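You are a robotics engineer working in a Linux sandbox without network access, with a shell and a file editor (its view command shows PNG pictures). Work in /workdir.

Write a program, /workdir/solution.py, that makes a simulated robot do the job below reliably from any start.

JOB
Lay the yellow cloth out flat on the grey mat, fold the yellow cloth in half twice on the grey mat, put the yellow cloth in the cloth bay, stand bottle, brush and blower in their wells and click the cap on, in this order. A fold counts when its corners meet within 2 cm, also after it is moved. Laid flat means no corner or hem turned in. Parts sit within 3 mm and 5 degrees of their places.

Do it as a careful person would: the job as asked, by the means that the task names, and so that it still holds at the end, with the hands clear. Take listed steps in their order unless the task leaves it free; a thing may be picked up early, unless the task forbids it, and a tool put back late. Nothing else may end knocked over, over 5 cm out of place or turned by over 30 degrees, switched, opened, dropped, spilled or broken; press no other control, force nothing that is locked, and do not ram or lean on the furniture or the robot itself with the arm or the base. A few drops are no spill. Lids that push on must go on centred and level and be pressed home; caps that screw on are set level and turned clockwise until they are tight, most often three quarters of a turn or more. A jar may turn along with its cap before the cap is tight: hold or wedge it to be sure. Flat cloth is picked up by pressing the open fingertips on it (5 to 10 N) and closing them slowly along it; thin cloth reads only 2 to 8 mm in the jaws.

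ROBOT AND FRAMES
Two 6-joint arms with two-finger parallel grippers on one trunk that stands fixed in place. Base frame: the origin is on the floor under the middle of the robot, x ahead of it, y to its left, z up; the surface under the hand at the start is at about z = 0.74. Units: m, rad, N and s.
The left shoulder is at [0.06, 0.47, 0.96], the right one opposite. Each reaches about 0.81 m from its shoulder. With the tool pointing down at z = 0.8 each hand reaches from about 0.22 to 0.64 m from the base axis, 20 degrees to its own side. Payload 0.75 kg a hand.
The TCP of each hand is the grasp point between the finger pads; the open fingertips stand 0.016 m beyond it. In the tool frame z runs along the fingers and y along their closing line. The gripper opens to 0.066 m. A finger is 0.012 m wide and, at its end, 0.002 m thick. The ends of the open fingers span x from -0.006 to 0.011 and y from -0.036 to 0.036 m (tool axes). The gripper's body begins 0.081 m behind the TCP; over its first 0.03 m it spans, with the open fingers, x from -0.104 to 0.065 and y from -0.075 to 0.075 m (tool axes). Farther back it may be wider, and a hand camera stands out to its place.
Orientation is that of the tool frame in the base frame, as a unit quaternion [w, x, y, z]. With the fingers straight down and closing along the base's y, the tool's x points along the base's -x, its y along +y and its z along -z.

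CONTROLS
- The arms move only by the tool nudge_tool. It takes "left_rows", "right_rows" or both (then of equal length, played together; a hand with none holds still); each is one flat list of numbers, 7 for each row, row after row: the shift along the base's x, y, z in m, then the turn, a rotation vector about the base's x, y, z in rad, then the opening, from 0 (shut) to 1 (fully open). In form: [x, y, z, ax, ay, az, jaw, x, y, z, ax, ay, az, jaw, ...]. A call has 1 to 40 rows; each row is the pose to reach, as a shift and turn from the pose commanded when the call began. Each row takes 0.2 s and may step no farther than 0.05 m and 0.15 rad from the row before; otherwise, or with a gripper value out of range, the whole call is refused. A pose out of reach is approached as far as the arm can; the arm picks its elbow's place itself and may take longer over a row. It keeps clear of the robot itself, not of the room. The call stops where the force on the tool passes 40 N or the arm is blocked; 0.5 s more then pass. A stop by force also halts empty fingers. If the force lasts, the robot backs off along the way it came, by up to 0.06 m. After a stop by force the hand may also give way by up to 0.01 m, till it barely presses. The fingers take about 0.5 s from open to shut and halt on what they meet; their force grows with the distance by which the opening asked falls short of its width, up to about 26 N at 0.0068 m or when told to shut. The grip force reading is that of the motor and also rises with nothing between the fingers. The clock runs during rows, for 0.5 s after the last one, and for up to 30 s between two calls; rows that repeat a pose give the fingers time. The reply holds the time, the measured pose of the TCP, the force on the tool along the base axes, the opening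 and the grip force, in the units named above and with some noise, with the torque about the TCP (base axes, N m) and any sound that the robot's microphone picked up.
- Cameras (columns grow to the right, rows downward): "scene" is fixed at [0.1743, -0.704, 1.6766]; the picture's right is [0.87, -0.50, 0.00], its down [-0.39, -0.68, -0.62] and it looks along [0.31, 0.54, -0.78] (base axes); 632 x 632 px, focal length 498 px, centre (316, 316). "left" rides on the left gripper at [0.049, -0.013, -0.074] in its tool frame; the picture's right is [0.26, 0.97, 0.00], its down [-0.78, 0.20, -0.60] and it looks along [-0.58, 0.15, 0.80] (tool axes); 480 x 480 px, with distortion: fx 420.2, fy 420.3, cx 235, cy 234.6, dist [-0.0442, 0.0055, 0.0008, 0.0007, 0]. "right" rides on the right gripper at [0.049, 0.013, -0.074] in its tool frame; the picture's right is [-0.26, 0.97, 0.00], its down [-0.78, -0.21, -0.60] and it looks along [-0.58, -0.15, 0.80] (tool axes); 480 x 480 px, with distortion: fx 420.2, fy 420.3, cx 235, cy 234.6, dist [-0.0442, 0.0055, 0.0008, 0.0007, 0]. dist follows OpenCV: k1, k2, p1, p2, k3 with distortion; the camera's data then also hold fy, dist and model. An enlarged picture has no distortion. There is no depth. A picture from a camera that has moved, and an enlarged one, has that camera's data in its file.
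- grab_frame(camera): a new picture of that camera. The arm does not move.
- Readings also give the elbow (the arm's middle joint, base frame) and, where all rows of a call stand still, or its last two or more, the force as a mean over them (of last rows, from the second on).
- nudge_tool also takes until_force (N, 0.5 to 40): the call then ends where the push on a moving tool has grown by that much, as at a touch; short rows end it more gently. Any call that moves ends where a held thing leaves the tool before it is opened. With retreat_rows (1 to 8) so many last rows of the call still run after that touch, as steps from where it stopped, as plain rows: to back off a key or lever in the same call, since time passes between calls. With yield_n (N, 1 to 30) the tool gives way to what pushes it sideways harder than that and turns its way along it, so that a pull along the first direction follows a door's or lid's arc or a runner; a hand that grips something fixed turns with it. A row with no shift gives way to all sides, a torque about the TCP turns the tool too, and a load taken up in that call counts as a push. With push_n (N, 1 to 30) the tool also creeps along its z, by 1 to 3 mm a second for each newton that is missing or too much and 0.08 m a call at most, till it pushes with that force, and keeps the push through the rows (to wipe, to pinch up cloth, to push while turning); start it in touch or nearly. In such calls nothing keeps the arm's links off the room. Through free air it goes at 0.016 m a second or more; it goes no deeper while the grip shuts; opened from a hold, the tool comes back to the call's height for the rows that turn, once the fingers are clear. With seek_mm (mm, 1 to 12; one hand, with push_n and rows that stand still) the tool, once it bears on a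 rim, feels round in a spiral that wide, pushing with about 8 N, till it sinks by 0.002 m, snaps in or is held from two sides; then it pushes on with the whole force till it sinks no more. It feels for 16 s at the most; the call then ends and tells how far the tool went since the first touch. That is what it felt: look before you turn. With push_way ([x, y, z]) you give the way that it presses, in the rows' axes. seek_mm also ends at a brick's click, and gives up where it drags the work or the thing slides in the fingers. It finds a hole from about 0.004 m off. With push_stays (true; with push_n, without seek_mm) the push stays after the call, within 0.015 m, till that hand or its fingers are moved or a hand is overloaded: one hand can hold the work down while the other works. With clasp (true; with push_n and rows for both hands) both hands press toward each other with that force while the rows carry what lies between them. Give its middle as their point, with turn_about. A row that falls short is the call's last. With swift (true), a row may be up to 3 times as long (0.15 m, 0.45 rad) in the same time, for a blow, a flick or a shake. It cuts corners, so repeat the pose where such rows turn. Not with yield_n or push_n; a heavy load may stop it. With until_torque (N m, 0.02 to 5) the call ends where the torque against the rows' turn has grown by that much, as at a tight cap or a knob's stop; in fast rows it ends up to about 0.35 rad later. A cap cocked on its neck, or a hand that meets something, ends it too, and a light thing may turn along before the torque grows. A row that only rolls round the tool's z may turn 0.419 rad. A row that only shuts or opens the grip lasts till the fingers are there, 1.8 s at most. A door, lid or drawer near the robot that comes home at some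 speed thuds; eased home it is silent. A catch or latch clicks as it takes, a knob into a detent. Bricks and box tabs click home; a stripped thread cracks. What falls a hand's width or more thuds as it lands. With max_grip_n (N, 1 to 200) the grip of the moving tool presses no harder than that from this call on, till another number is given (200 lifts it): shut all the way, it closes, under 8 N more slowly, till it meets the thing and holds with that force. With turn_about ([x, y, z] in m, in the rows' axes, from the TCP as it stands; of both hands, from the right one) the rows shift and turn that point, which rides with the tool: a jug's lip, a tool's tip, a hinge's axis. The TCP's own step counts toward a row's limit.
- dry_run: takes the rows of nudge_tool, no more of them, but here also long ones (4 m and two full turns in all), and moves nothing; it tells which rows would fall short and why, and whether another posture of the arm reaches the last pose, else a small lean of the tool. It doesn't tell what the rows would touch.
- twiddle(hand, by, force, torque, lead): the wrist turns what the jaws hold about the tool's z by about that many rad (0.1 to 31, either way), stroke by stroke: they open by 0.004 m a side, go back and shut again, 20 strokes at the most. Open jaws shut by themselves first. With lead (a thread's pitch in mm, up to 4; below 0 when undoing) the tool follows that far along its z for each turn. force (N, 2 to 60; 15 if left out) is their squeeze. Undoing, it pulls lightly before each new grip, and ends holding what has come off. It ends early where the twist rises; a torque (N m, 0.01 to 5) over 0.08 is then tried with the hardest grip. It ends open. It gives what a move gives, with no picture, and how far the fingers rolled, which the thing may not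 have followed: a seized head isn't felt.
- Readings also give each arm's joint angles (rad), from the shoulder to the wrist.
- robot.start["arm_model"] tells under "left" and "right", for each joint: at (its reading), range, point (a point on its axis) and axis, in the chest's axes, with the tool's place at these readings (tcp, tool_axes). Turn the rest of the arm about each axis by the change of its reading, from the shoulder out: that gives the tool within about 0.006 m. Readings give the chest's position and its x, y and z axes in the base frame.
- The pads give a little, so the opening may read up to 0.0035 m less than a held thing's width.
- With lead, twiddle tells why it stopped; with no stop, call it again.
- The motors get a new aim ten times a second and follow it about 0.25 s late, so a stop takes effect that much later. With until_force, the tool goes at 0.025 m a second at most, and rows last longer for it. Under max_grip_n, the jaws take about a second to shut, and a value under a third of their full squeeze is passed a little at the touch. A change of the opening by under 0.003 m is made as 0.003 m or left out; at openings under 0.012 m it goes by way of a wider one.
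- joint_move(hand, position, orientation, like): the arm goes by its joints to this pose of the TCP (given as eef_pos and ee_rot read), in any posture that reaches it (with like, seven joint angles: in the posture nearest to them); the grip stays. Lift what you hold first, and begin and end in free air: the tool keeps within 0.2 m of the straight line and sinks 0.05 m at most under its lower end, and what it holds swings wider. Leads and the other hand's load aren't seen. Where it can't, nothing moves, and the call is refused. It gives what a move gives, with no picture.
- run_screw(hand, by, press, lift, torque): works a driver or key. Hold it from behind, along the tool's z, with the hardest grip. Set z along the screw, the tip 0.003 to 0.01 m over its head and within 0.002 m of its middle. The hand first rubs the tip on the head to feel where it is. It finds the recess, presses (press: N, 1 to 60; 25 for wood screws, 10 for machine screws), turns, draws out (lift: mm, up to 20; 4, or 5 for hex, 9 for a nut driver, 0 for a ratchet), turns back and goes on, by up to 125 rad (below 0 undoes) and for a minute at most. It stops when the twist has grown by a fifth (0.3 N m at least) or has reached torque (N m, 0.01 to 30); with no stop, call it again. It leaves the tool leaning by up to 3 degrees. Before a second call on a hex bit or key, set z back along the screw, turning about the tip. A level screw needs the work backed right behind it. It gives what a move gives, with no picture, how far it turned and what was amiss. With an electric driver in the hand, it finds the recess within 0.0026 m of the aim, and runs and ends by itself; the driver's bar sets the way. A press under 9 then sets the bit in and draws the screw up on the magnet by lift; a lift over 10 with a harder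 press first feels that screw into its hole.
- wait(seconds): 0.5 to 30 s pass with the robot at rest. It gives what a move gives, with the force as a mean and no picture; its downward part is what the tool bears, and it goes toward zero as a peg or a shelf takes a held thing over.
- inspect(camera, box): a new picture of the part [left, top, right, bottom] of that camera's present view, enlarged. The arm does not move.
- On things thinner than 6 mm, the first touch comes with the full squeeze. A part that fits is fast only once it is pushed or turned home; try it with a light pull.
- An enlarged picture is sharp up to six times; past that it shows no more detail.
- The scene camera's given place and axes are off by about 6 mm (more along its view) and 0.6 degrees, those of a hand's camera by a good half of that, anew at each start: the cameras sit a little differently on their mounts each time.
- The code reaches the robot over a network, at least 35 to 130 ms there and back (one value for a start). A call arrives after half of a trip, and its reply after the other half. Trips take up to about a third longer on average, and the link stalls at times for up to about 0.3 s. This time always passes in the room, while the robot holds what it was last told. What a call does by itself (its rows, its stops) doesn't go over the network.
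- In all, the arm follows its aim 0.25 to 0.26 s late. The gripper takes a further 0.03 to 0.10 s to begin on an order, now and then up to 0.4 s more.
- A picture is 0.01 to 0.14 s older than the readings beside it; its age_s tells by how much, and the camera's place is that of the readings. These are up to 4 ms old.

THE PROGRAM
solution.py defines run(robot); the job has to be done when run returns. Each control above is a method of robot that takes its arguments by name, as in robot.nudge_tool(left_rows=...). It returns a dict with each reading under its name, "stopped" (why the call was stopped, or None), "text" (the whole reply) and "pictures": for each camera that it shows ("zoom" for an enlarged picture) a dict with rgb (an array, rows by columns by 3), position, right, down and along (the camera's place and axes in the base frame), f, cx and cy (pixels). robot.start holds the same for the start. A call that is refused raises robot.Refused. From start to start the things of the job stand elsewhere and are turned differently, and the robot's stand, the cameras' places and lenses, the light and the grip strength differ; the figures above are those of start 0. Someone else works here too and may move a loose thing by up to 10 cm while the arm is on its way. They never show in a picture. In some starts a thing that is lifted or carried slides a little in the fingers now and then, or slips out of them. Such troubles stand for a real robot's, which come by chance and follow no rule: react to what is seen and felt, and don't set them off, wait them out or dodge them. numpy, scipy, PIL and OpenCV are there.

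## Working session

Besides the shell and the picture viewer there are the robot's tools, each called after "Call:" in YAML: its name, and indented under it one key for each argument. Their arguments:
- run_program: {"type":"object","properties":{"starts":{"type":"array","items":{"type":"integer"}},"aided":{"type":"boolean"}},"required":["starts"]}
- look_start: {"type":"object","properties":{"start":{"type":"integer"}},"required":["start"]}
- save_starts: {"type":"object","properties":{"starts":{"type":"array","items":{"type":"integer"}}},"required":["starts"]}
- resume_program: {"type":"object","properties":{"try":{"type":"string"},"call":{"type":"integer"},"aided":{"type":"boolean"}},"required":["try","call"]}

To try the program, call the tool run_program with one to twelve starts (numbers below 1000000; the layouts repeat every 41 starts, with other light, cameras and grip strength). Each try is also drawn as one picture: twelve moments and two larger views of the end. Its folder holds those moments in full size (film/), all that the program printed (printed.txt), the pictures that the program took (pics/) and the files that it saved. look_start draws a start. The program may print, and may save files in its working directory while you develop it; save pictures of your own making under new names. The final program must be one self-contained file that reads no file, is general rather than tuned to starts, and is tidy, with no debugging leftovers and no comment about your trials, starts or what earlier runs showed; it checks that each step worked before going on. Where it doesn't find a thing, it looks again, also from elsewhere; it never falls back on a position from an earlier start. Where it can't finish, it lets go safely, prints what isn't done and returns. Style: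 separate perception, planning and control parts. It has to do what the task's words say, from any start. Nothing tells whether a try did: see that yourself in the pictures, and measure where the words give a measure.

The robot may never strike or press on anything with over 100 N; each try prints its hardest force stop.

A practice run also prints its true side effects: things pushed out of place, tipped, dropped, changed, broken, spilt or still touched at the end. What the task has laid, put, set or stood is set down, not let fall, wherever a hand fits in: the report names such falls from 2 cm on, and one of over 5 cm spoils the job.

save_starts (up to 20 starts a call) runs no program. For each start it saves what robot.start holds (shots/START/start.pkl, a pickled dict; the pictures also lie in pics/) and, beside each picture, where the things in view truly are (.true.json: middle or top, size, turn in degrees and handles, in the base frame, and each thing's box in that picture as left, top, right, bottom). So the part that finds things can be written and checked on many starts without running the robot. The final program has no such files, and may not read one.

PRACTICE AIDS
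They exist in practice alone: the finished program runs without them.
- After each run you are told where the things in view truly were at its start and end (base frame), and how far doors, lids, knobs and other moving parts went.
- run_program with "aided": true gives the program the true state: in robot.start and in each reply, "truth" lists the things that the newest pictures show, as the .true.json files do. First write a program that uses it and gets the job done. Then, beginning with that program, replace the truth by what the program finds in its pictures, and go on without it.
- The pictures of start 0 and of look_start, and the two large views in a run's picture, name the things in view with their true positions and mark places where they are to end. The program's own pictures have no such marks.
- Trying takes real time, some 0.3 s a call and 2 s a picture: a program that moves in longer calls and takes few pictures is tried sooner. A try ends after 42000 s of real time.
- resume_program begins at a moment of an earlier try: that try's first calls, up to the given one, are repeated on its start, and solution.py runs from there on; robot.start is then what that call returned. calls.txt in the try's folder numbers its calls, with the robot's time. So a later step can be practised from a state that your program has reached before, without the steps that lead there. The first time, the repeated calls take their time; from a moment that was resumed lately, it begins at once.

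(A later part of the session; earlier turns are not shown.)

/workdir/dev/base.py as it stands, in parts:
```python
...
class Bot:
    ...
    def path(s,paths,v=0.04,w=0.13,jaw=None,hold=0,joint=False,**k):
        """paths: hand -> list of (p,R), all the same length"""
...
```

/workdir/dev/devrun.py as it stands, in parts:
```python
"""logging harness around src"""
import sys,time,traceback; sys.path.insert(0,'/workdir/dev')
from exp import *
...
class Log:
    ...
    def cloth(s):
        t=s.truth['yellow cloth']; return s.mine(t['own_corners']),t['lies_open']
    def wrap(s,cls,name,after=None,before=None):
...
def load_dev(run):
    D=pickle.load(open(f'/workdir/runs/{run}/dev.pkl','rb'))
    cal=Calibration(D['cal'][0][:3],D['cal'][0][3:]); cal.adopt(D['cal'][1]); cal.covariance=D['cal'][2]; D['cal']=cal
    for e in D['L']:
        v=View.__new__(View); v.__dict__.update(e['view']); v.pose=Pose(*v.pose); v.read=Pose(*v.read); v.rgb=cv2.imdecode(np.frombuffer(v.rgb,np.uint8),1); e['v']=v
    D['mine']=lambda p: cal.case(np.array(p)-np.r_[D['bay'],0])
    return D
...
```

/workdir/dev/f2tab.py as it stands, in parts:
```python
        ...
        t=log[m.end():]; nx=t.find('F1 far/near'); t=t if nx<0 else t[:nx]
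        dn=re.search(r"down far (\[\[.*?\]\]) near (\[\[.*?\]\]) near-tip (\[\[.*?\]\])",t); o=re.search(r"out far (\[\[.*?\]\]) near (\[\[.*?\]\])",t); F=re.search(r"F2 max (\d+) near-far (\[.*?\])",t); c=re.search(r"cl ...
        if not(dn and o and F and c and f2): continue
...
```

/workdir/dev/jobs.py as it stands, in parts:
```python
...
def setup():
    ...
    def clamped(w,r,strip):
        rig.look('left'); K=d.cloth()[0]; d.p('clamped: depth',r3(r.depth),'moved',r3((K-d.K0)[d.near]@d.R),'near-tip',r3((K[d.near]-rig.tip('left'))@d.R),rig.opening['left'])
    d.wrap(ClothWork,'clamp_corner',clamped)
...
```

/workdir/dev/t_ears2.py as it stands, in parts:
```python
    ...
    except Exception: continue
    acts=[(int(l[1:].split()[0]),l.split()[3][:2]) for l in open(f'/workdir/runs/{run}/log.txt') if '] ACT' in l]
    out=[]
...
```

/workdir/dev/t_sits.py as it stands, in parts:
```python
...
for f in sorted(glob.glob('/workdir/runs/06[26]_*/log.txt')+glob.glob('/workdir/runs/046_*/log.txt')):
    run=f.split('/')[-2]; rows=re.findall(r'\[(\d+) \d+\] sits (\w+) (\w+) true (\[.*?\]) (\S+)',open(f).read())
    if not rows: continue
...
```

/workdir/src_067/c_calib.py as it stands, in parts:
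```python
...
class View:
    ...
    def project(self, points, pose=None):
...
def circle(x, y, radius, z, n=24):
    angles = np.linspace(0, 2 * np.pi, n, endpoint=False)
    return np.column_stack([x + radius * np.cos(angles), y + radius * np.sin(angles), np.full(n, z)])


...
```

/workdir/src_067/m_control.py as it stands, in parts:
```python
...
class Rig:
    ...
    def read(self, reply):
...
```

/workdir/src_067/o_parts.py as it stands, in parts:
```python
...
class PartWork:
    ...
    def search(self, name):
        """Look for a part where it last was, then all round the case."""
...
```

View /tmp/a.png

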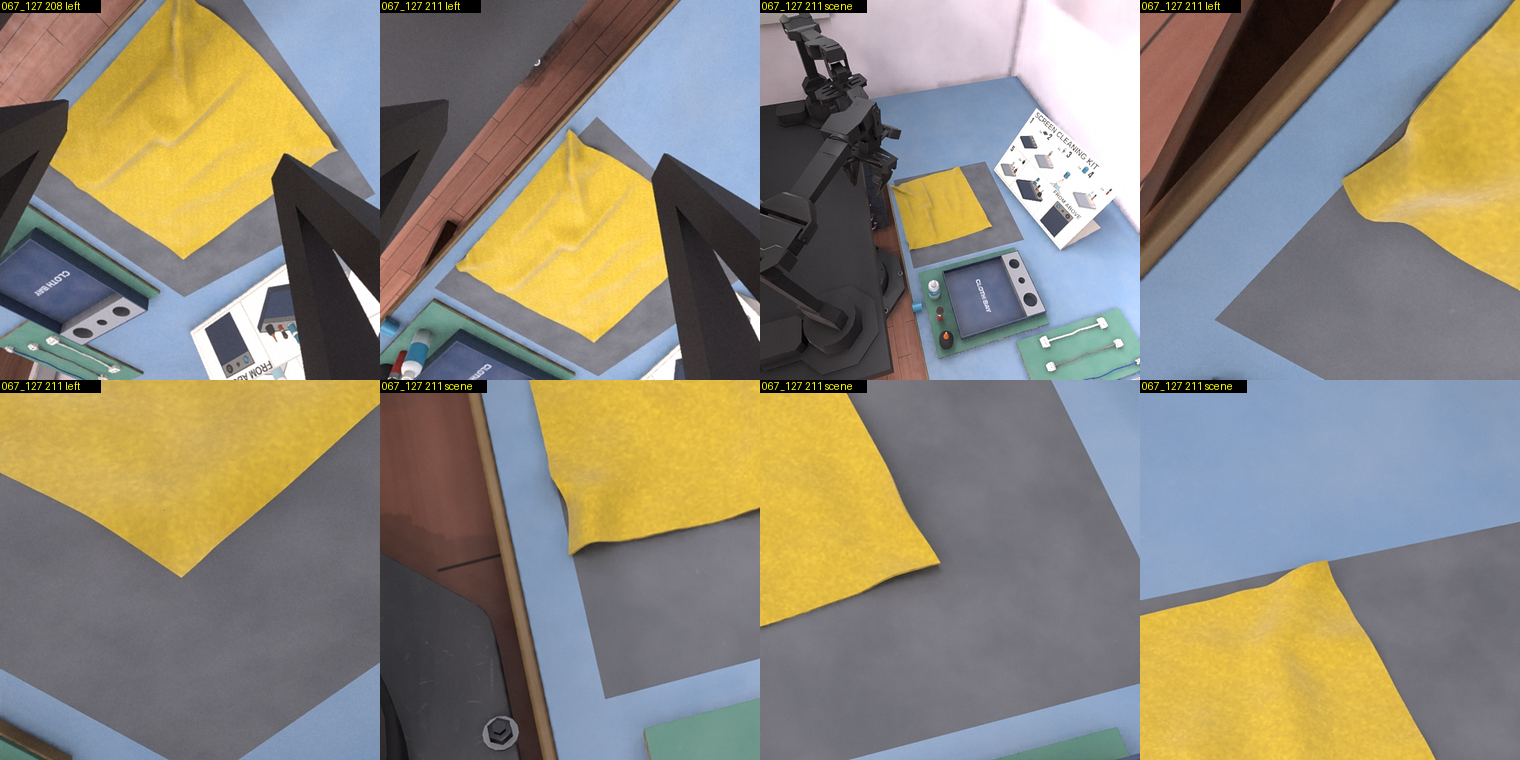

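```bash
cd /workdir/dev; cat seq.py; cat > t_held.py <<'E'
import sys,re; sys.path.insert(0,'/workdir/dev')
from devrun import *
ims=[]
for run in sys.argv[2:]:
    run=run.replace('_','_start'); D=load_dev(run); log=open(f'/workdir/runs/{run}/log.txt').read()
    for key in ('clamped: depth','down far'):
        n=int(re.search(r'\[(\d+) \d+\] '+key,log)[1]); e=[e for e in D['L'] if e['n']<=n and e['v'].camera=='left'][-1]; v=e['v']; im=v.rgb.copy()
        for k,c in enumerate(D['mine'](e['truth']['yellow cloth']['own_corners'])):
            p=v.project(c)
            if np.abs(p).max()<2000: cv2.circle(im,tuple(int(x) for x in p),5,(255,0,0),1)
        cv2.putText(im,run[-3:]+key[:5],(5,20),0,.7,(255,255,255),2); ims.append(cv2.resize(im,(380,380),interpolation=cv2.INTER_AREA))
while len(ims)%4: ims.append(ims[0]*0)
cv2.imwrite(sys.argv[1],np.vstack([np.hstack(ims[i:i+4]) for i in range(0,len(ims),4)])[...,::-1])
E
python t_held.py /tmp/a.png 067_125 067_135 067_137 067_147 067_160 067_148
```

```text
"""python seq.py out RUN from to cols size"""
import sys; sys.path.insert(0,'/workdir/dev')
from devrun import *
T=[]
for a in sys.argv[4:]:
    run,lo,hi=a.split(':')[:3]; cams=(a.split(':')+['lrs'])[3]; D=load_dev(run.replace('_','_start'))
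    T+=[(e['v'].rgb,f"{run} {e['clock']:.0f} {e['v'].camera}") for e in D['L'] if float(lo)<=e['clock']<=float(hi) and e['v'].camera[0] in cams]
montage([t[0] for t in T],sys.argv[1],int(sys.argv[2]),int(sys.argv[3]),[t[1] for t in T]); print(len(T))
```

View /tmp/a.png

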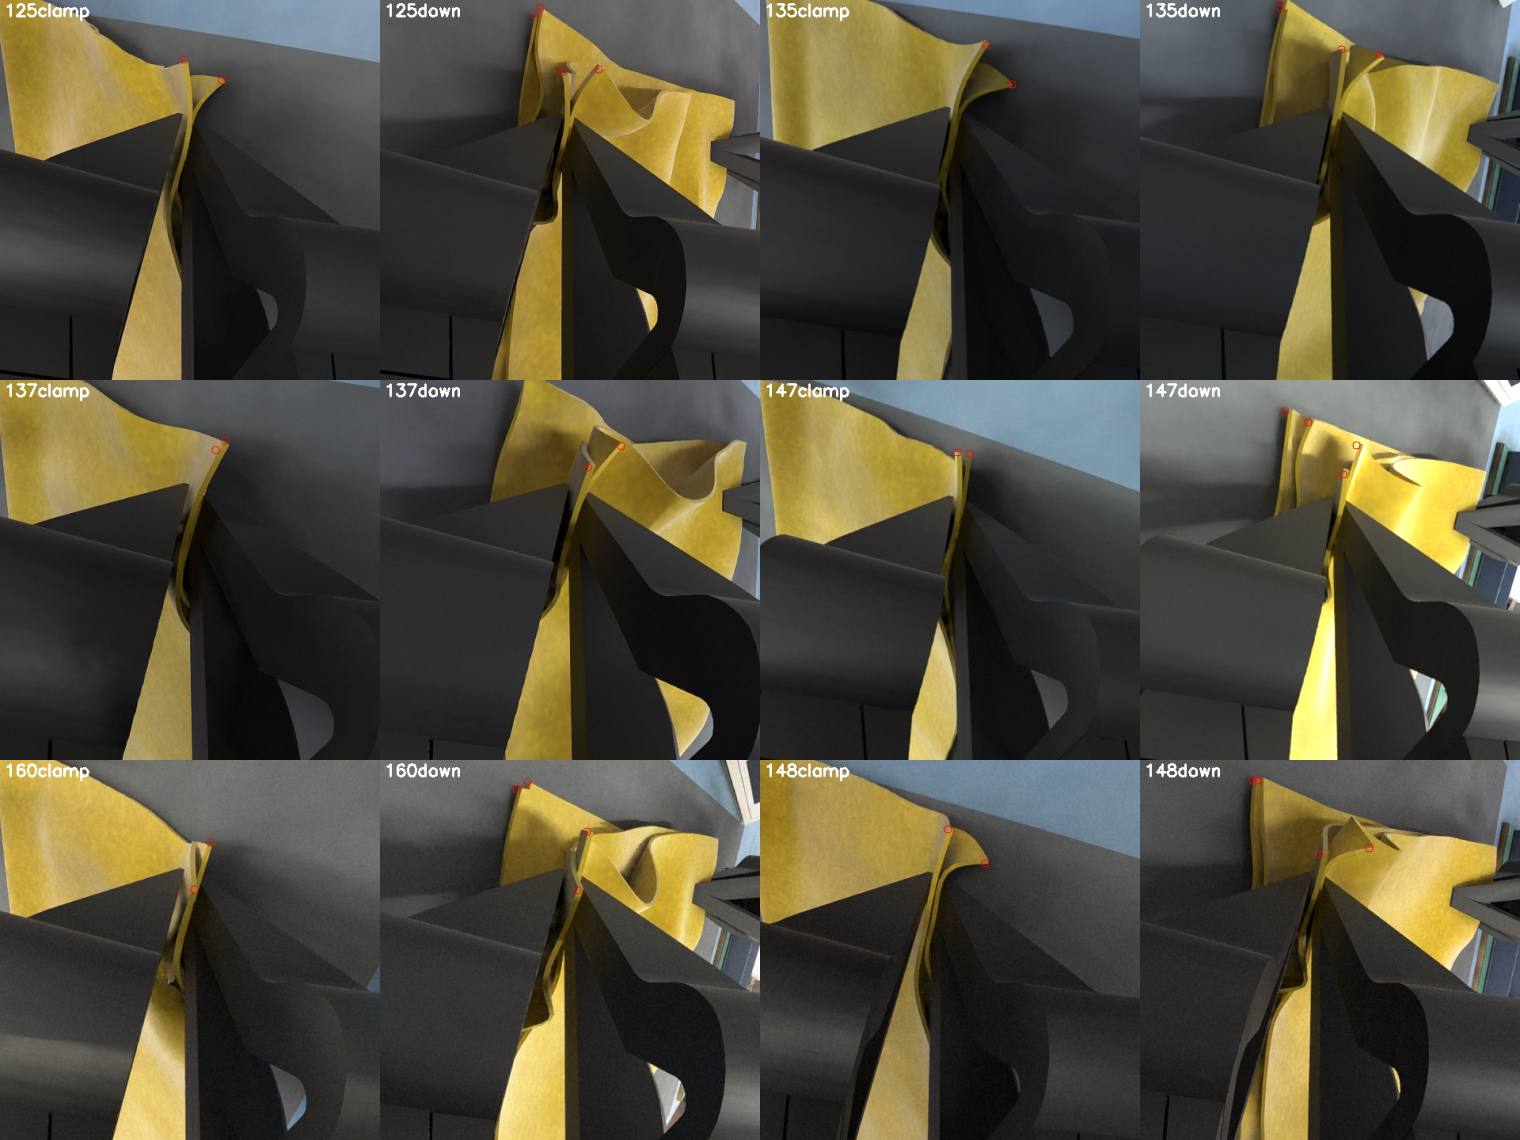

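```bash
cd /workdir; ls runs/067_start162 runs/067_start162/pics | head -30; cd dev; python story.py 067_162:0:640 067_144:0:640 | cut -c1-200 | head -120
```

```text
runs/067_start162:
calls.pkl
calls.txt
dev.pkl
film
film.png
job.py
log.txt
pics
printed.txt
solution.py
trace.txt

runs/067_start162/pics:
000_left.json
000_left.png
000_right.json
000_right.png
000_scene.json
000_scene.png
002_right.json
002_right.png
003_left.json
003_left.png
006_right.json
006_right.png
009_right.json
009_right.png
010_left.json
010_left.png
== 067_162:0:640
 94: A0.23 pinch l0@23/1.8
 118: A0.35 pinch r0@20/2.7
 141: A0.39 pinch r0@20/1.5 l3@20/2.9 str 266 => lay (opposite)
 185: A0.87 sk-1.5 z[1,25,6,1] sup0.68 q-2.5 [21,43,34,4] {0:21,16:43,32:34,11:12,20:41} T[35,113,73,3] pinch l2@26/3.0 r1@3/3.9 => lay (opposite)
 231: A0.92 sk-6.2 z[1,6,3,18] sup0.72 q-1.0 [44,4,3,13] {0:44,48:13} T[61,8,2,12] E[] [,l87 s93,r93 s92,r54] => draw [60, 9]
 255: A0.99 sk-5.2 z[2,5,5,9] sup0.88 q-0.5 [20,3,2,4] {0:20} T[38,9,4,1] E[] [,l88 s95,r92 s97,r72] => draw [-37, -5]
 280: A1.00 sk-5.5 z[3,6,4,5] sup0.90 q-0.7 [19,4,2,2] {0:19} T[36,7,2,2] E[0] [s141,l87 s92,s98,r79] pinch l2@24/2.7 r3@8/0.0 pinch l2@24/2.9 r3@15/3.0 => lay (opposite)
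 346: A0.86 sk-2.6 z[3,1,16,24] sup0.66 q-0.5 [41,6,23,50] {0:41,32:23,48:50} T[71,4,37,94] pinch l1@22/3.3 r0@17/2.7 => lay (opposite)
 386: A0.93 sk-7.2 z[24,4,18,2] sup0.66 q-0.8 [13,10,26,3] {0:13,16:10,32:26,23:21} T[14,11,47,1] E[] [l99 s118,l73 s96,,l82] => draw [-58, -38]
 416: A0.99 sk-7.5 z[26,1,16,5] sup0.87 q-1.5 [14,7,19,2] {0:14,32:19} T[13,3,36,1] E[] [s128,l129 s106,s-,r98] => draw [42, 2]
 439: A1.00 sk-7.3 z[26,1,16,4] sup0.85 q-1.2 [16,4,17,2] {0:16,32:17} T[14,0,34,1] E[32] [r130 s128,l134 s114,r139 s132,r93] pinch l2@19/3.5 r3@30/4.1 => lay (opposite)
 473: A0.88 sk8.5 z[4,23,9,1] sup0.64 q0.5 [5,38,30,25] {16:38,32:30,48:25,20:39} T[3,89,64,39] pinch l1@5/5.0 r0@22/3.0 str 261 => lay (opposite)
 517: A0.83 sk6.0 z[10,2,6,1] sup0.50 q-1.0 [5,5,28,64] {32:28,48:64,43:45,53:34} T[2,6,32,78]
== 067_144:0:640
 42: A0.23 pinch l0@24/2.0
 72: A0.41 !!STOP stopped in row 3 (right hand): the held thing left the  pinch r0@23/1.7
 90: A0.53 pinch r0@23/1.7 l3@19/7.5 str 265 => lay (opposite)
 124: A0.84 sk-2.2 z[10,6,18,1] sup0.59 q-1.8 [53,52,1,4] {0:53,16:52,9:54} T[97,103,7,2] pinch l2@20/2.9 r1@17/3.2 str 244 => lay (opposite)
 168: A0.83 sk-2.1 z[2,4,18,4] sup0.61 q1.8 [66,46,1,4] {0:66,16:46} T[92,98,14,4] E[] [,,r69 s53,l82 r98 s105] => draw [37, 29]
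 190: A0.82 sk-1.6 z[2,4,4,3] sup0.55 q-2.5 [6,8,51,55] {32:51,48:55,52:10} T[37,57,49,55] pinch l2@19/2.0 r1@15/3.8 str 221 => lay (opposite)
 229: A0.73 sk-15.8 z[1,21,2,4] sup0.41 q-2.0 [80,52,55,9] {0:80,16:52,32:55,48:9,26:40} T[142,106,114,8] pinch l3@18/2.6
 267: A0.68 pinch r3@34/0.0 pinch r3@44/0.0 !!FAILED spread a pinch came up empty ['spread_once', 'take_fr
 296: A0.64 sup0.32 q0.8 [21,1,110,113] {0:21,32:110,48:113} T[81,60,170,158] pinch l2@22/3.5 r1@60/0.0 pinch l2@23/3.5 r1@58/0.0 !!FAILED spread a pinch came up empty ['spread_once', 'pinch_t
 336: A0.66 sup0.31 q5.5 [27,24,131,95] {0:27,16:24,32:131,48:95} T[84,56,191,137] pinch r0@23/3.2
 367: A0.31 pinch r0@72/2.6 l2@23/2.9 str 365 => lay (opposite)
 405: A0.38 pinch l1@46/0.0 r0@40/2.3 pinch l1@43/4.9 r0@40/2.3 str 298 => lay (opposite)
 467: A0.59 pinch l2@8/7.0 r3@21/6.1 str 298 => lay (opposite)
 517: A0.97 sk5.4 z[1,16,1,1] sup0.86 q0.7 [6,4,9,24] {32:9,48:24} T[3,14,7,33] E[] [r105 s108,l52 s106,r109 s115,]
```

```bash
cd /workdir/dev; python seq.py /tmp/a.png 5 300 067_162:436:441 067_162:275:282
```

```text
18
```

View /tmp/a.png

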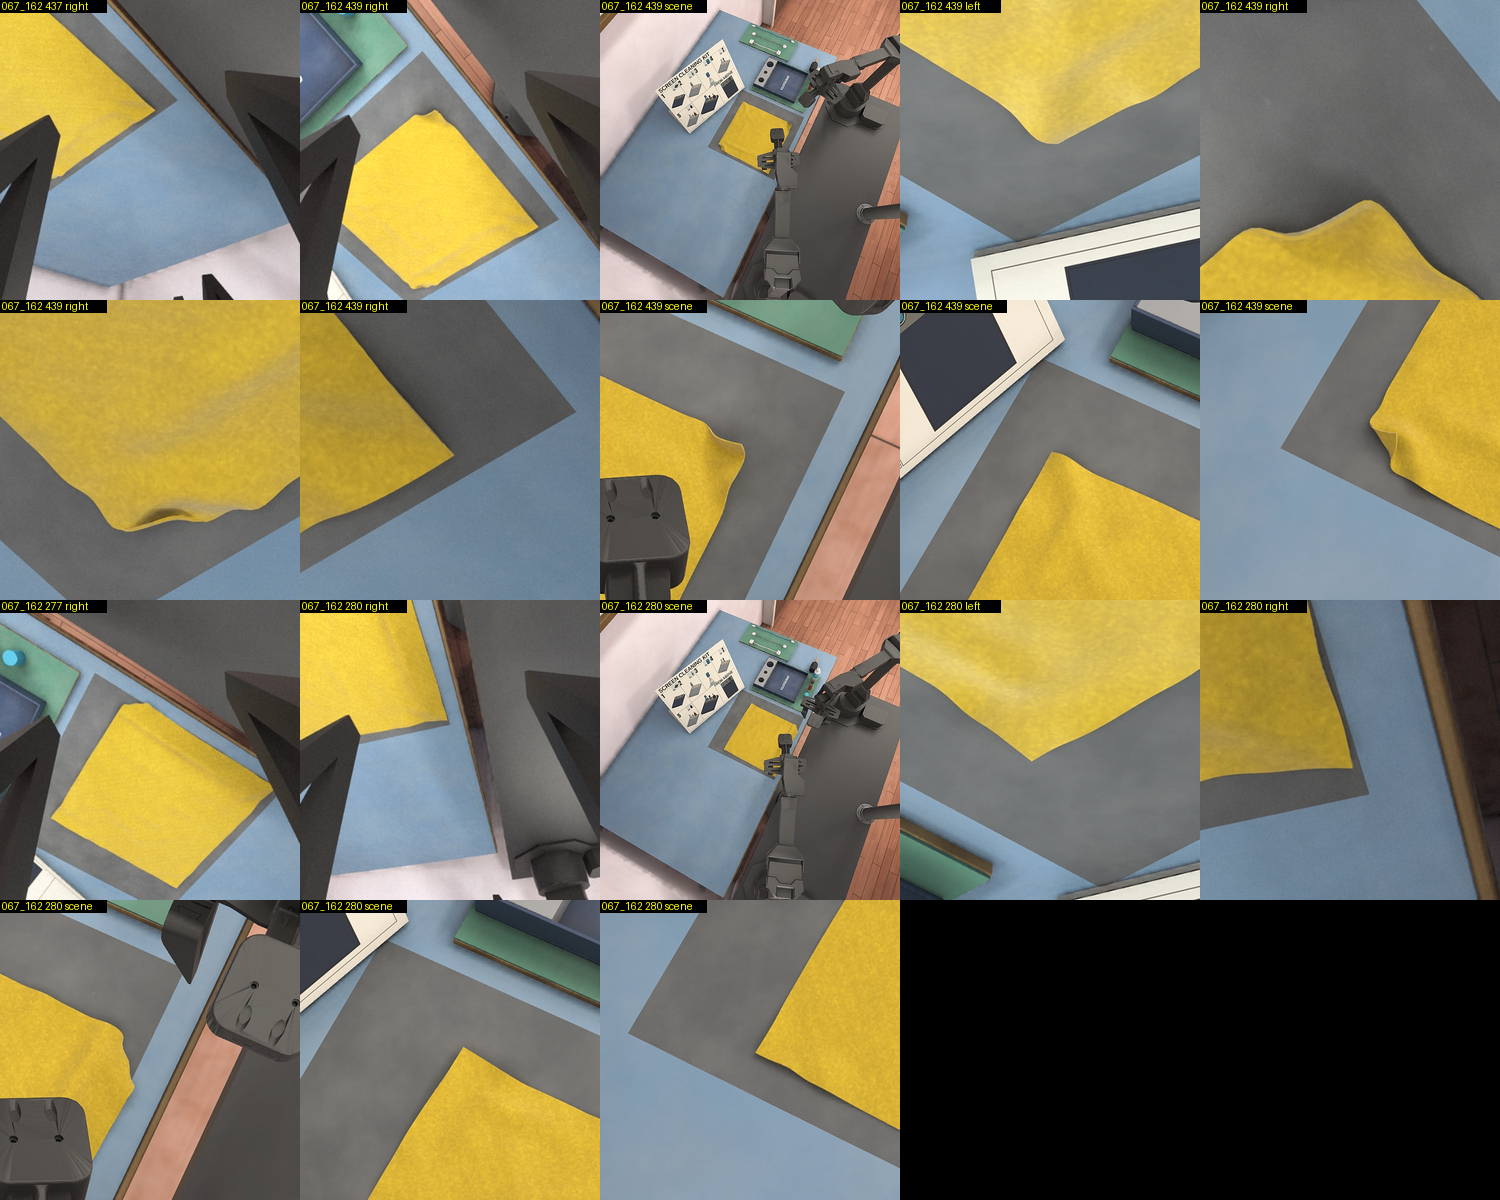

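```bash
cd /workdir; grep -l "plough" runs/0[3-5]*/log.txt | wc -l; for f in $(grep -l "ACT plough" runs/0[3-5]*/log.txt); do python - "$f" <<'E'
import sys,re
L=open(sys.argv[1]).read().split('\n')
for i,l in enumerate(L):
    if 'ACT plough' in l:
        pick=lambda rng,key:next((re.sub(r'^\[.*?\] +','',L[j]) for j in rng if 0<=j<len(L) and key in L[j]),'')
        b=range(i,i-12,-1); a=range(i,i+12)
        f=lambda r:(re.sub(r'.*corners ','',pick(r,'square support'))+' '+re.sub(r'.* z | at.*','',pick(r,'outline area'))+pick(r,'true corners')[12:]).replace(', ',',')
        print(sys.argv[1][5:-8].replace('start',''),l[l.find('ACT')+11:][:40],f(b),'=>',f(a))
E
done | cut -c1-250 | head -50
```

```text
14
047_21 [0] lean 0 [16,2,23,5] faults {0: 16,32: 23} [7,4,1,5] => [15,1,24,4] faults {0: 15,32: 24} [7,5,1,6]
047_21 [0] lean 0 [16,1,23,4] faults {0: 16,32: 23} [7,4,1,5] => [16,2,23,4] faults {0: 16,32: 23} [7,4,1,6]
047_21 [0] lean 0 [15,1,27,5] faults {0: 15,32: 27} [7,4,1,5] => [15,1,25,21] faults {0: 15,32: 25,48: 21} [7,4,1,5]
047_21 [0] lean 0 [16,2,22,5] faults {0: 16,32: 22} [7,4,1,5] => [15,2,25,6] faults {0: 15,32: 25} [7,4,1,6]
047_21 [0, 48] lean 0 [13,2,21,11] faults {0: 13,32: 21,48: 11} [15,4,1,13] =>  [15,4,1,6]
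047_23 [16] lean 0 [5,27,6,4] faults {16: 27} [1,1,8,2] => [2,24,3,4] faults {16: 24} [1,1,8,2]
047_23 [16] lean 0 [3,24,4,4] faults {16: 24} [1,2,8,2] => [4,21,3,3] faults {16: 21} [1,1,8,2]
047_23 [16] lean 0 [4,20,3,4] faults {16: 20} [1,1,8,2] => [4,20,3,4] faults {16: 20} [1,1,8,2]
047_23 [16] lean 0 [5,20,3,3] faults {16: 20} [1,1,8,2] => [11,23,3,15] faults {0: 11,16: 23,48: 15} [1,1,8,2]
047_23 [48] lean 0 [8,20,3,14] faults {16: 20,48: 14} [5,1,8,5] =>  [4,1,8,5]
047_25 [48] lean 0 [7,5,7,20] faults {48: 20} [7,16,1,8] => [6,8,7,18] faults {48: 18} [7,16,1,7]
047_25 [48] lean 0 [3,4,8,20] faults {48: 20} [6,16,1,8] => [5,7,7,19] faults {48: 19} [8,16,1,7]
047_25 [48] lean 0 [3,5,7,22] faults {48: 22} [6,16,1,8] => [4,7,7,18] faults {48: 18} [7,16,1,7]
047_25 [48] lean 0 [4,5,8,21] faults {48: 21} [6,16,1,8] => [4,8,7,19] faults {48: 19} [7,16,1,7]
047_33 [48] lean 0.04 [5,4,1,16] faults {48: 16} [3,5,5,6] => [3,5,2,15] faults {48: 15} [4,5,5,6]
047_33 [48] lean 0.04 [3,3,1,15] faults {48: 15} [3,5,6,7] => [4,3,2,14] faults {48: 14} [5,5,6,5]
047_33 [48] lean 0.04 [3,4,1,15] faults {48: 15} [3,5,6,7] => [3,3,3,14] faults {48: 14} [4,5,6,6]
047_33 [48] lean 0.04 [3,3,2,14] faults {48: 14} [3,5,5,7] => [4,3,3,14] faults {48: 14} [4,5,5,6]
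047_39 [48] lean 0.04 [7,1,5,13] faults {48: 13} [4,8,1,1] => [5,1,5,11] faults {48: 11} [4,8,1,1]
047_39 [48] lean 0.04 [4,1,5,10] faults {48: 10} [3,8,1,1] => [3,1,5,10] faults {48: 10} [4,8,1,1]
047_6 [48] lean 0 [7,16,2,17] faults {16: 16,48: 17} [1,1,4,5] => [5,15,2,16] faults {16: 15,48: 16} [1,1,4,3]
047_6 [48] lean 0 [7,15,1,17] faults {16: 15,48: 17} [1,1,3,6] => [5,16,4,17] faults {16: 16,48: 17} [1,1,3,4]
047_6 [48] lean 0 [5,17,4,17] faults {16: 17,48: 17} [1,1,2,6] => [5,16,4,16] faults {16: 16,48: 16} [1,1,2,4]
047_6 [48] lean 0 [6,16,2,18] faults {16: 16,48: 18} [1,1,2,6] => [4,16,4,16] faults {16: 16,48: 16} [1,1,2,4]
047_9 [0, 48] lean 0.04 [11,22,5,14] faults {0: 11,16: 22,48: 14} [2,1,1,1] => [6,3,6,10] faults {48: 10} [4,10,1,1]
047_9 [48] lean 0.04 [7,1,5,10] faults {48: 10} [4,11,1,1] => [5,3,5,8] faults {} [4,11,1,1]
048_0 [0, 48] lean 0.02 [34,1,1,34] faults {0: 34,48: 34} [11,6,2,33] [(11,60),(6,5),(2,2),(33,37)] long -1 => [35,1,2,33] faults {0: 35,48: 33} [12,6,2,34] [(12,61),(6,4),(2,1),(34,36)] long -1
048_0 [0, 48] lean 0.02 [35,1,2,33] faults {0: 35,48: 33} [12,6,2,34] [(12,61),(6,4),(2,1),(34,36)] long -1 => [33,2,1,32] faults {0: 33,48: 32} [11,6,2,31] [(11,55),(6,4),(2,1),(31,42)] long -1
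048_11 [0, 48] lean 0.02 [35,9,1,27] faults {0: 35,48: 27} [24,1,5,31] [(24,57),(1,6),(5,4),(31,34)] long 1 => [40,10,2,28] faults {0: 40,48: 28,59: 30} [23,1,5,25] [(23,63),(1,7),(5,4),(25,38)] long 1
048_11 [0, 48] lean 0.02 [40,10,2,28] faults {0: 40,48: 28,59: 30} [23,1,5,25] [(23,63),(1,7),(5,4),(25,38)] long 1 => [44,7,7,16] faults {0: 44,48: 16} [-53,1,5,9] [(24,49),(1,35),(1,21),(2,15)] long -1
048_11 [0, 48] lean 0.02 [46,6,8,11] faults {0: 46,48: 11} [24,1,1,2] [(24,51),(1,32),(1,20),(2,11)] long -1 => [45,1,4,18] faults {0: 45,48: 18,59: 26} [25,1,1,4] [(25,48),(1,26),(1,20),(4,17)] long -1
048_11 [0, 48] lean 0.02 [45,1,4,18] faults {0: 45,48: 18,59: 26} [25,1,1,4] [(25,48),(1,26),(1,20),(4,17)] long -1 =>  [-20,1,1,4]
048_13 [32] lean 0.02 [2,10,44,3] faults {32: 44} [3,8,1,3] [(3,1),(8,16),(1,56),(3,1)] long 1 => [5,11,29,5] faults {16: 11,32: 29} [3,8,4,3] [(3,2),(8,17),(4,32),(3,2)] long 1
048_13 [16] lean 0.02 [5,11,29,5] faults {16: 11,32: 29} [3,8,4,3] [(3,2),(8,17),(4,32),(3,2)] long 1 => [2,1,10,4] faults {} [3,7,4,3] [(3,1),(7,5),(4,10),(3,2)] long 1
048_16 [0, 48] lean 0.02 [12,7,6,15] faults {0: 12,48: 15} [11,1,1,7] [(11,9),(1,4),(1,4),(7,16)] long 1 => [6,7,6,16] faults {48: 16} [9,1,1,1] [(9,3),(1,2),(1,4),(1,16)] long 1
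048_16 [48] lean 0.02 [6,7,6,16] faults {48: 16} [9,1,1,1] [(9,3),(1,2),(1,4),(1,16)] long 1 => [24,7,6,23] faults {0: 24,48: 23} [9,1,1,1] [(9,3),(1,4),(1,3),(1,17)] long 1
048_16 [0] lean 0.02 [24,7,6,23] faults {0: 24,48: 23} [9,1,1,1] [(9,3),(1,4),(1,3),(1,17)] long 1 => [54,6,6,53] faults {0: 54,48: 53} [-33,1,1,-31] [(-33,20),(1,4),(1,3),(-31,40)] long 1
048_2 [0, 48] lean 0.02 [35,2,6,19] faults {0: 35,48: 19} [13,1,2,2] [(13,33),(1,31),(2,5),(2,16)] long 1 => [5,32,3,4] faults {16: 32} [5,1,2,1] [(5,4),(1,61),(2,2),(1,4)] long 1
048_2 [0] lean 0.02 [11,5,4,4] faults {0: 11} [17,3,2,3] [(17,12),(3,6),(2,4),(3,4)] long 1 => [7,3,6,3] faults {} [14,3,1,2] [(14,6),(3,5),(1,5),(2,4)] long 1
048_7 [0, 16, 48] lean 0.02 [42,36,6,54] faults {0: 42,16: 36,48: 54} [3,2,2,24] [(3,77),(2,49),(2,2),(24,79)] long 1 => [46,36,7,50] faults {0: 46,16: 36,48: 50} [3,2,2,23] [(3,73),(2,37),(2,4),(23,71)] long 1
048_7 [0, 16, 48] lean 0.02 [46,36,7,50] faults {0: 46,16: 36,48: 50} [3,2,2,23] [(3,73),(2,37),(2,4),(23,71)] long 1 =>  [3,4,2,15]
```

```bash
cd /workdir/dev; python story.py 053_48:0:330 053_58:0:330 053_69:0:330 062_92:0:330 067_155:0:420 067_157:0:420 | sed 's/ => lay (opposite)/ LAY/; s/ sk[-0-9.]*//; s/ q[-0-9.]*//' | cut -c1-170
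```

```text
== 053_48:0:330
 73: A0.28 pinch l0@17/1.9
 104: A0.49 pinch r0@23/7.2
 128: A0.55 pinch r0@21/2.3 l3@8/3.8 str 223 => lay FLIP
 166: A0.70 sup0.36 [10,29,50,68] {0:10,16:29,32:50,48:68,23:41,39:81} T[7,49,105,65] pinch l2@20/2.3 r1@24/1.9 str 261 => lay
 203: A0.93 z[3,5,27,1] sup0.71 [13,6,5,31] {0:13,48:31} T[11,9,31,26] E[] [l19 r73 s91,l84 s111,r98 s91,] => draw [82, -1]
 231: A0.99 z[2,3,19,4] sup0.86 [10,4,13,7] {32:13} T[8,4,36,3] E[] [r70 s82,l91 s111,r83 s94,l82 r64 s45] => draw [-60, -13]
 252: A1.00 z[1,3,19,2] sup0.92 [4,2,15,2] {32:15} T[1,0,35,0] E[] [l84 r88 s87,l87 s110,r92 s102,l92 r92 s86] => draw [-21, 0]
 278: A1.00 z[1,4,19,2] sup0.91 [4,2,16,3] {32:16} T[3,1,36,1] E[] [l93 r93 s94,l87 s106,r90 s105,l94 r92 s81] => draw [95, 3]
 305: A1.00 z[1,3,19,3] sup0.87 [4,3,13,4] {32:13} T[2,2,35,2] E[] [r82 s86,l88 s108,r86 s109,l94 r87 s80] pinch l2@25/2.7 r1@21/2.7
== 053_58:0:330
!!STOP stopped in row 7 (right hand): the held thing left the 
 107: A0.20 pinch l0@30/6.1
 136: A0.35 pinch r0@30/1.8
 155: A0.45 pinch r0@29/1.8 l3@10/1.9 str 228 => lay FLIP
 197: A0.76 z[1,36,3,1] sup0.49 [24,32,67,6] {0:24,16:32,32:67,11:34,26:75} T[36,87,127,3] !!FAILED spread the corner is no longer there ['spread_once', 
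 203: A0.74 z[1,36,3,1] sup0.46 [22,39,68,8] {0:22,16:39,32:68,11:38,26:78} T[35,89,126,4] pinch l2@24/2.9 r1@4/3.0 => lay
 244: A0.81 z[1,2,7,17] sup0.62 [60,6,6,62] {0:60,48:62,43:8} T[77,5,10,57] E[] [,l92 s100,s115,] => draw [66, 6]
 270: A0.99 z[1,1,5,7] sup0.91 [23,6,4,1] {0:23} T[39,5,7,2] E[] [,l95 s100,r117 s115,r74] => draw [-37, 0]
 292: A0.99 z[1,2,6,3] sup0.90 [19,7,3,1] {0:19} T[35,7,7,4] E[0] [s133,l92 s103,s112,r86 s82] pinch l2@19/2.9 r3@3/1.6
== 053_69:0:330
 69: A0.24 pinch l1@9/3.3
 95: A0.43 pinch r1@4/9.7
 115: A0.45 pinch r1@5/8.8 l0@47/3.6 str 195 => lay FLIP
 147: A0.66 sup0.37 [52,89,58,39] {0:52,16:89,32:58,48:39} T[87,116,164,64] pinch l2@57/0.1 r1@10/7.6 pinch l2@53/1.2 r1@10/7.6 => lay
 199: A0.81 z[15,2,1,3] sup0.55 [30,6,30,60] {0:30,32:30,48:60,52:56} T[36,5,67,96] => draw [88, -18]
 220: A0.84 z[18,2,1,3] sup0.59 [29,6,26,57] {0:29,32:26,48:57} T[37,5,65,102] pinch l3@17/6.8 r0@15/3.0 => lay FLIP
 259: A0.82 z[39,1,1,4] sup0.54 [30,31,7,65] {0:30,16:31,48:65} T[24,61,5,78] pinch l2@24/2.7 r1@3/2.8 => lay
 307: A0.94 z[8,1,7,14] sup0.69 [6,26,1,33] {16:26,48:33} T[5,53,3,55] E[] [s112,,r80 s77,] => draw [-89, -11]
== 062_92:0:330
 73: A0.21 pinch l0@30/2.4
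 109: A0.40 pinch r0@27/1.6
 133: A0.45 pinch r0@25/1.6 l3@7/3.2 !!STOP stopped in row 5 (left hand): the held thing left the t !!FAILED spread the cloth slipped out ['spread_once', 'stretch
 163: A0.42 pinch l2@10/7.8 r0@25/1.6 str 355 LAY
 207: A0.41 pinch l3@6/1.9 r0@20/8.9 str 257 => lay FLIP
 252: A0.82 z[1,6,12,6] sup0.52 [14,21,58,9] {0:14,16:21,32:58,26:59,39:32} T[12,25,124,7] pinch l2@21/3.0 r1@22/3.0 => lay
 294: A0.95 z[1,2,21,19] sup0.70 [14,8,13,22] {0:14,32:13,48:22,60:13} T[15,7,38,17] E[] [l132 r121,l110 s111,r107 s113,] => draw [78, 6]
 318: A0.98 z[1,2,14,18] sup0.87 [9,7,10,13] {32:10,48:13} T[8,6,41,9] E[48] [l142,l109 s113,r98,l149 s49]
== 067_155:0:420
 73: A0.18 pinch l0@25/2.1
 100: A0.25 pinch r0@21/1.9
 118: A0.30 pinch r0@21/1.9 l3@17/2.5 str 272 LAY
 166: A0.91 z[1,6,35,1] sup0.62 [16,22,23,5] {0:16,16:22,32:23,28:38} T[16,24,55,3] pinch l2@25/3.2 r1@21/4.6 LAY
 207: A0.95 z[5,6,1,16] sup0.73 [14,2,3,19] {0:14,48:19} T[14,5,2,11] E[] [l141 r93 s77,l92 s88,r128 s109,l91 r66 s68] => draw [46, 5]
 237: A0.99 z[3,4,1,11] sup0.91 [8,4,4,8] {} T[8,4,3,4] E[0] [l150 r101 s85,l114 s94,r141 s114,l98 r75] => draw [-28, -4]
 261: A1.00 z[2,4,1,5] sup0.92 [6,3,4,3] {} T[6,3,1,1] E[0] [l157 r107 s86,l110 s98,r141 s112,l98 r86 s82] pinch l2@20/3.2 r1@12/7.1 LAY
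 304: A0.90 z[3,4,36,8] sup0.74 [5,32,22,6] {16:32,32:22} T[2,65,49,4] pinch l3@21/2.3 r0@22/2.1 LAY
 336: A0.95 z[13,11,3,8] sup0.70 [12,8,2,18] {0:12,48:18,52:13} T[7,17,4,12] E[16] [l40 r70 s78,l111 s132,r127 s109,l86 r97] => draw [33, 0]
 362: A1.00 z[8,11,4,7] sup0.91 [5,5,0,7] {} T[0,15,4,4] E[16] [l55 r83 s81,l118 s136,r105 s100,l83 r98] => draw [-26, -2]
 384: A1.00 z[5,11,4,7] sup0.93 [2,5,0,4] {} T[2,15,3,2] E[16] [l85 r94 s96,l118 s137,s100,l88 r100 s96] pinch l3@17/8.8 r0@22/2.7 LAY
== 067_157:0:420
 54: A0.21 pinch l0@33/6.2
 84: A0.40 pinch r0@33/4.7
 108: A0.44 pinch r0@34/3.7 l3@23/3.1 str 281 LAY
 156: A0.71 z[1,1,9,1] sup0.44 [22,115,37,7] {0:22,16:115,32:37,36:13} T[20,112,60,5] pinch l2@26/3.7 r1@11/2.5 LAY
 200: A0.95 z[1,1,1,8] sup0.68 [18,8,19,11] {0:18,32:19,48:11} T[23,5,54,8] E[32] [l67 r115,l105 s105,r153 s-,l53] => draw [76, 9]
 222: A0.98 z[1,1,1,6] sup0.87 [12,9,21,4] {0:12,32:21} T[14,5,53,1] E[0] [l114 r144 s154,l107 s110,,l85] => draw [-63, -3]
 246: A0.99 z[2,1,1,5] sup0.90 [10,12,20,2] {16:12,32:20} T[12,9,53,0] E[0,32] [l122 r152,l109 s106,r156 s-,l102 r89] pinch l3@13/3.4 r2@10/3.1 LAY
 293: A0.85 z[9,12,12,1] sup0.53 [14,23,59,9] {0:14,16:23,32:59,48:9,36:22} T[16,41,101,8] pinch l0@22/3.7 r1@18/3.1 !!STOP stopped in row 15 (left hand): the held thing 
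 336: A0.61 pinch l0@28/2.8 r2@24/2.8 str 358 LAY
 384: A0.59 pinch l3@18/3.4 r2@23/3.4 str 237
```

```bash
cd /workdir; grep -n -E "ACT|outline area" runs/053_start48/log.txt | cut -c1-120 | sed -n 5,14p; awk '$2>246 && $2<254' runs/053_start48/trace.txt | cut -c1-150; ls queue | head
```

```text
29:[91 166] outline area 0.70 ([[638, -179, 757], [372, -162, 741], [409, 104, 747], [592, 73, 743]], 0.66) [((0.36), 1,
40:[109 199] ACT spread_once {'flip': 0.0, 'away': 0.0, 'span': 0.253, 'l': 0.0, 'r': 0.0}
41:[115 203] outline area 0.93 open 0.92 sides [312, 292, 282, 282] skew -4.1 z [3, 5, 27, 1] at [428, -33]
46:[134 225] ACT draw [82, -1]
47:[140 231] outline area 0.99 open 0.98 sides [317, 289, 290, 308] skew -5.5 z [2, 3, 19, 4] at [505, -19]
52:[159 246] ACT draw [-60, -13]
53:[165 252] outline area 1.00 open 0.99 sides [316, 286, 297, 314] skew -5.6 z [1, 3, 19, 2] at [440, -33]
58:[187 270] ACT draw [-21, 0]
59:[194 278] outline area 1.00 open 0.98 sides [317, 287, 296, 316] skew -5.5 z [1, 4, 19, 2] at [415, -36]
64:[214 299] ACT draw [95, 3]
159 246.4 {'left_rows': 5, 'right_rows': 5} ('l', [312, 100, 782], [0, 0, -6], 0.0) ('r', [312, -173, 790], [2, 3, -8], 0.0) 
160 249.5 {'left_rows': 12, 'right_rows': 12} ('l', [286, 73, 1068], [-1, 2, -5], 0.0661) ('r', [253, -178, 1041], [0, 0, -6], 0.0657) 
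163 252.1 {'right_rows': 7, 'left_rows': 7} ('l', [228, 109, 1097], [-6, 12, -8], 0.0661) ('r', [226, -176, 1108], [-7, -11, -9], 0.0657) 
all.py
```

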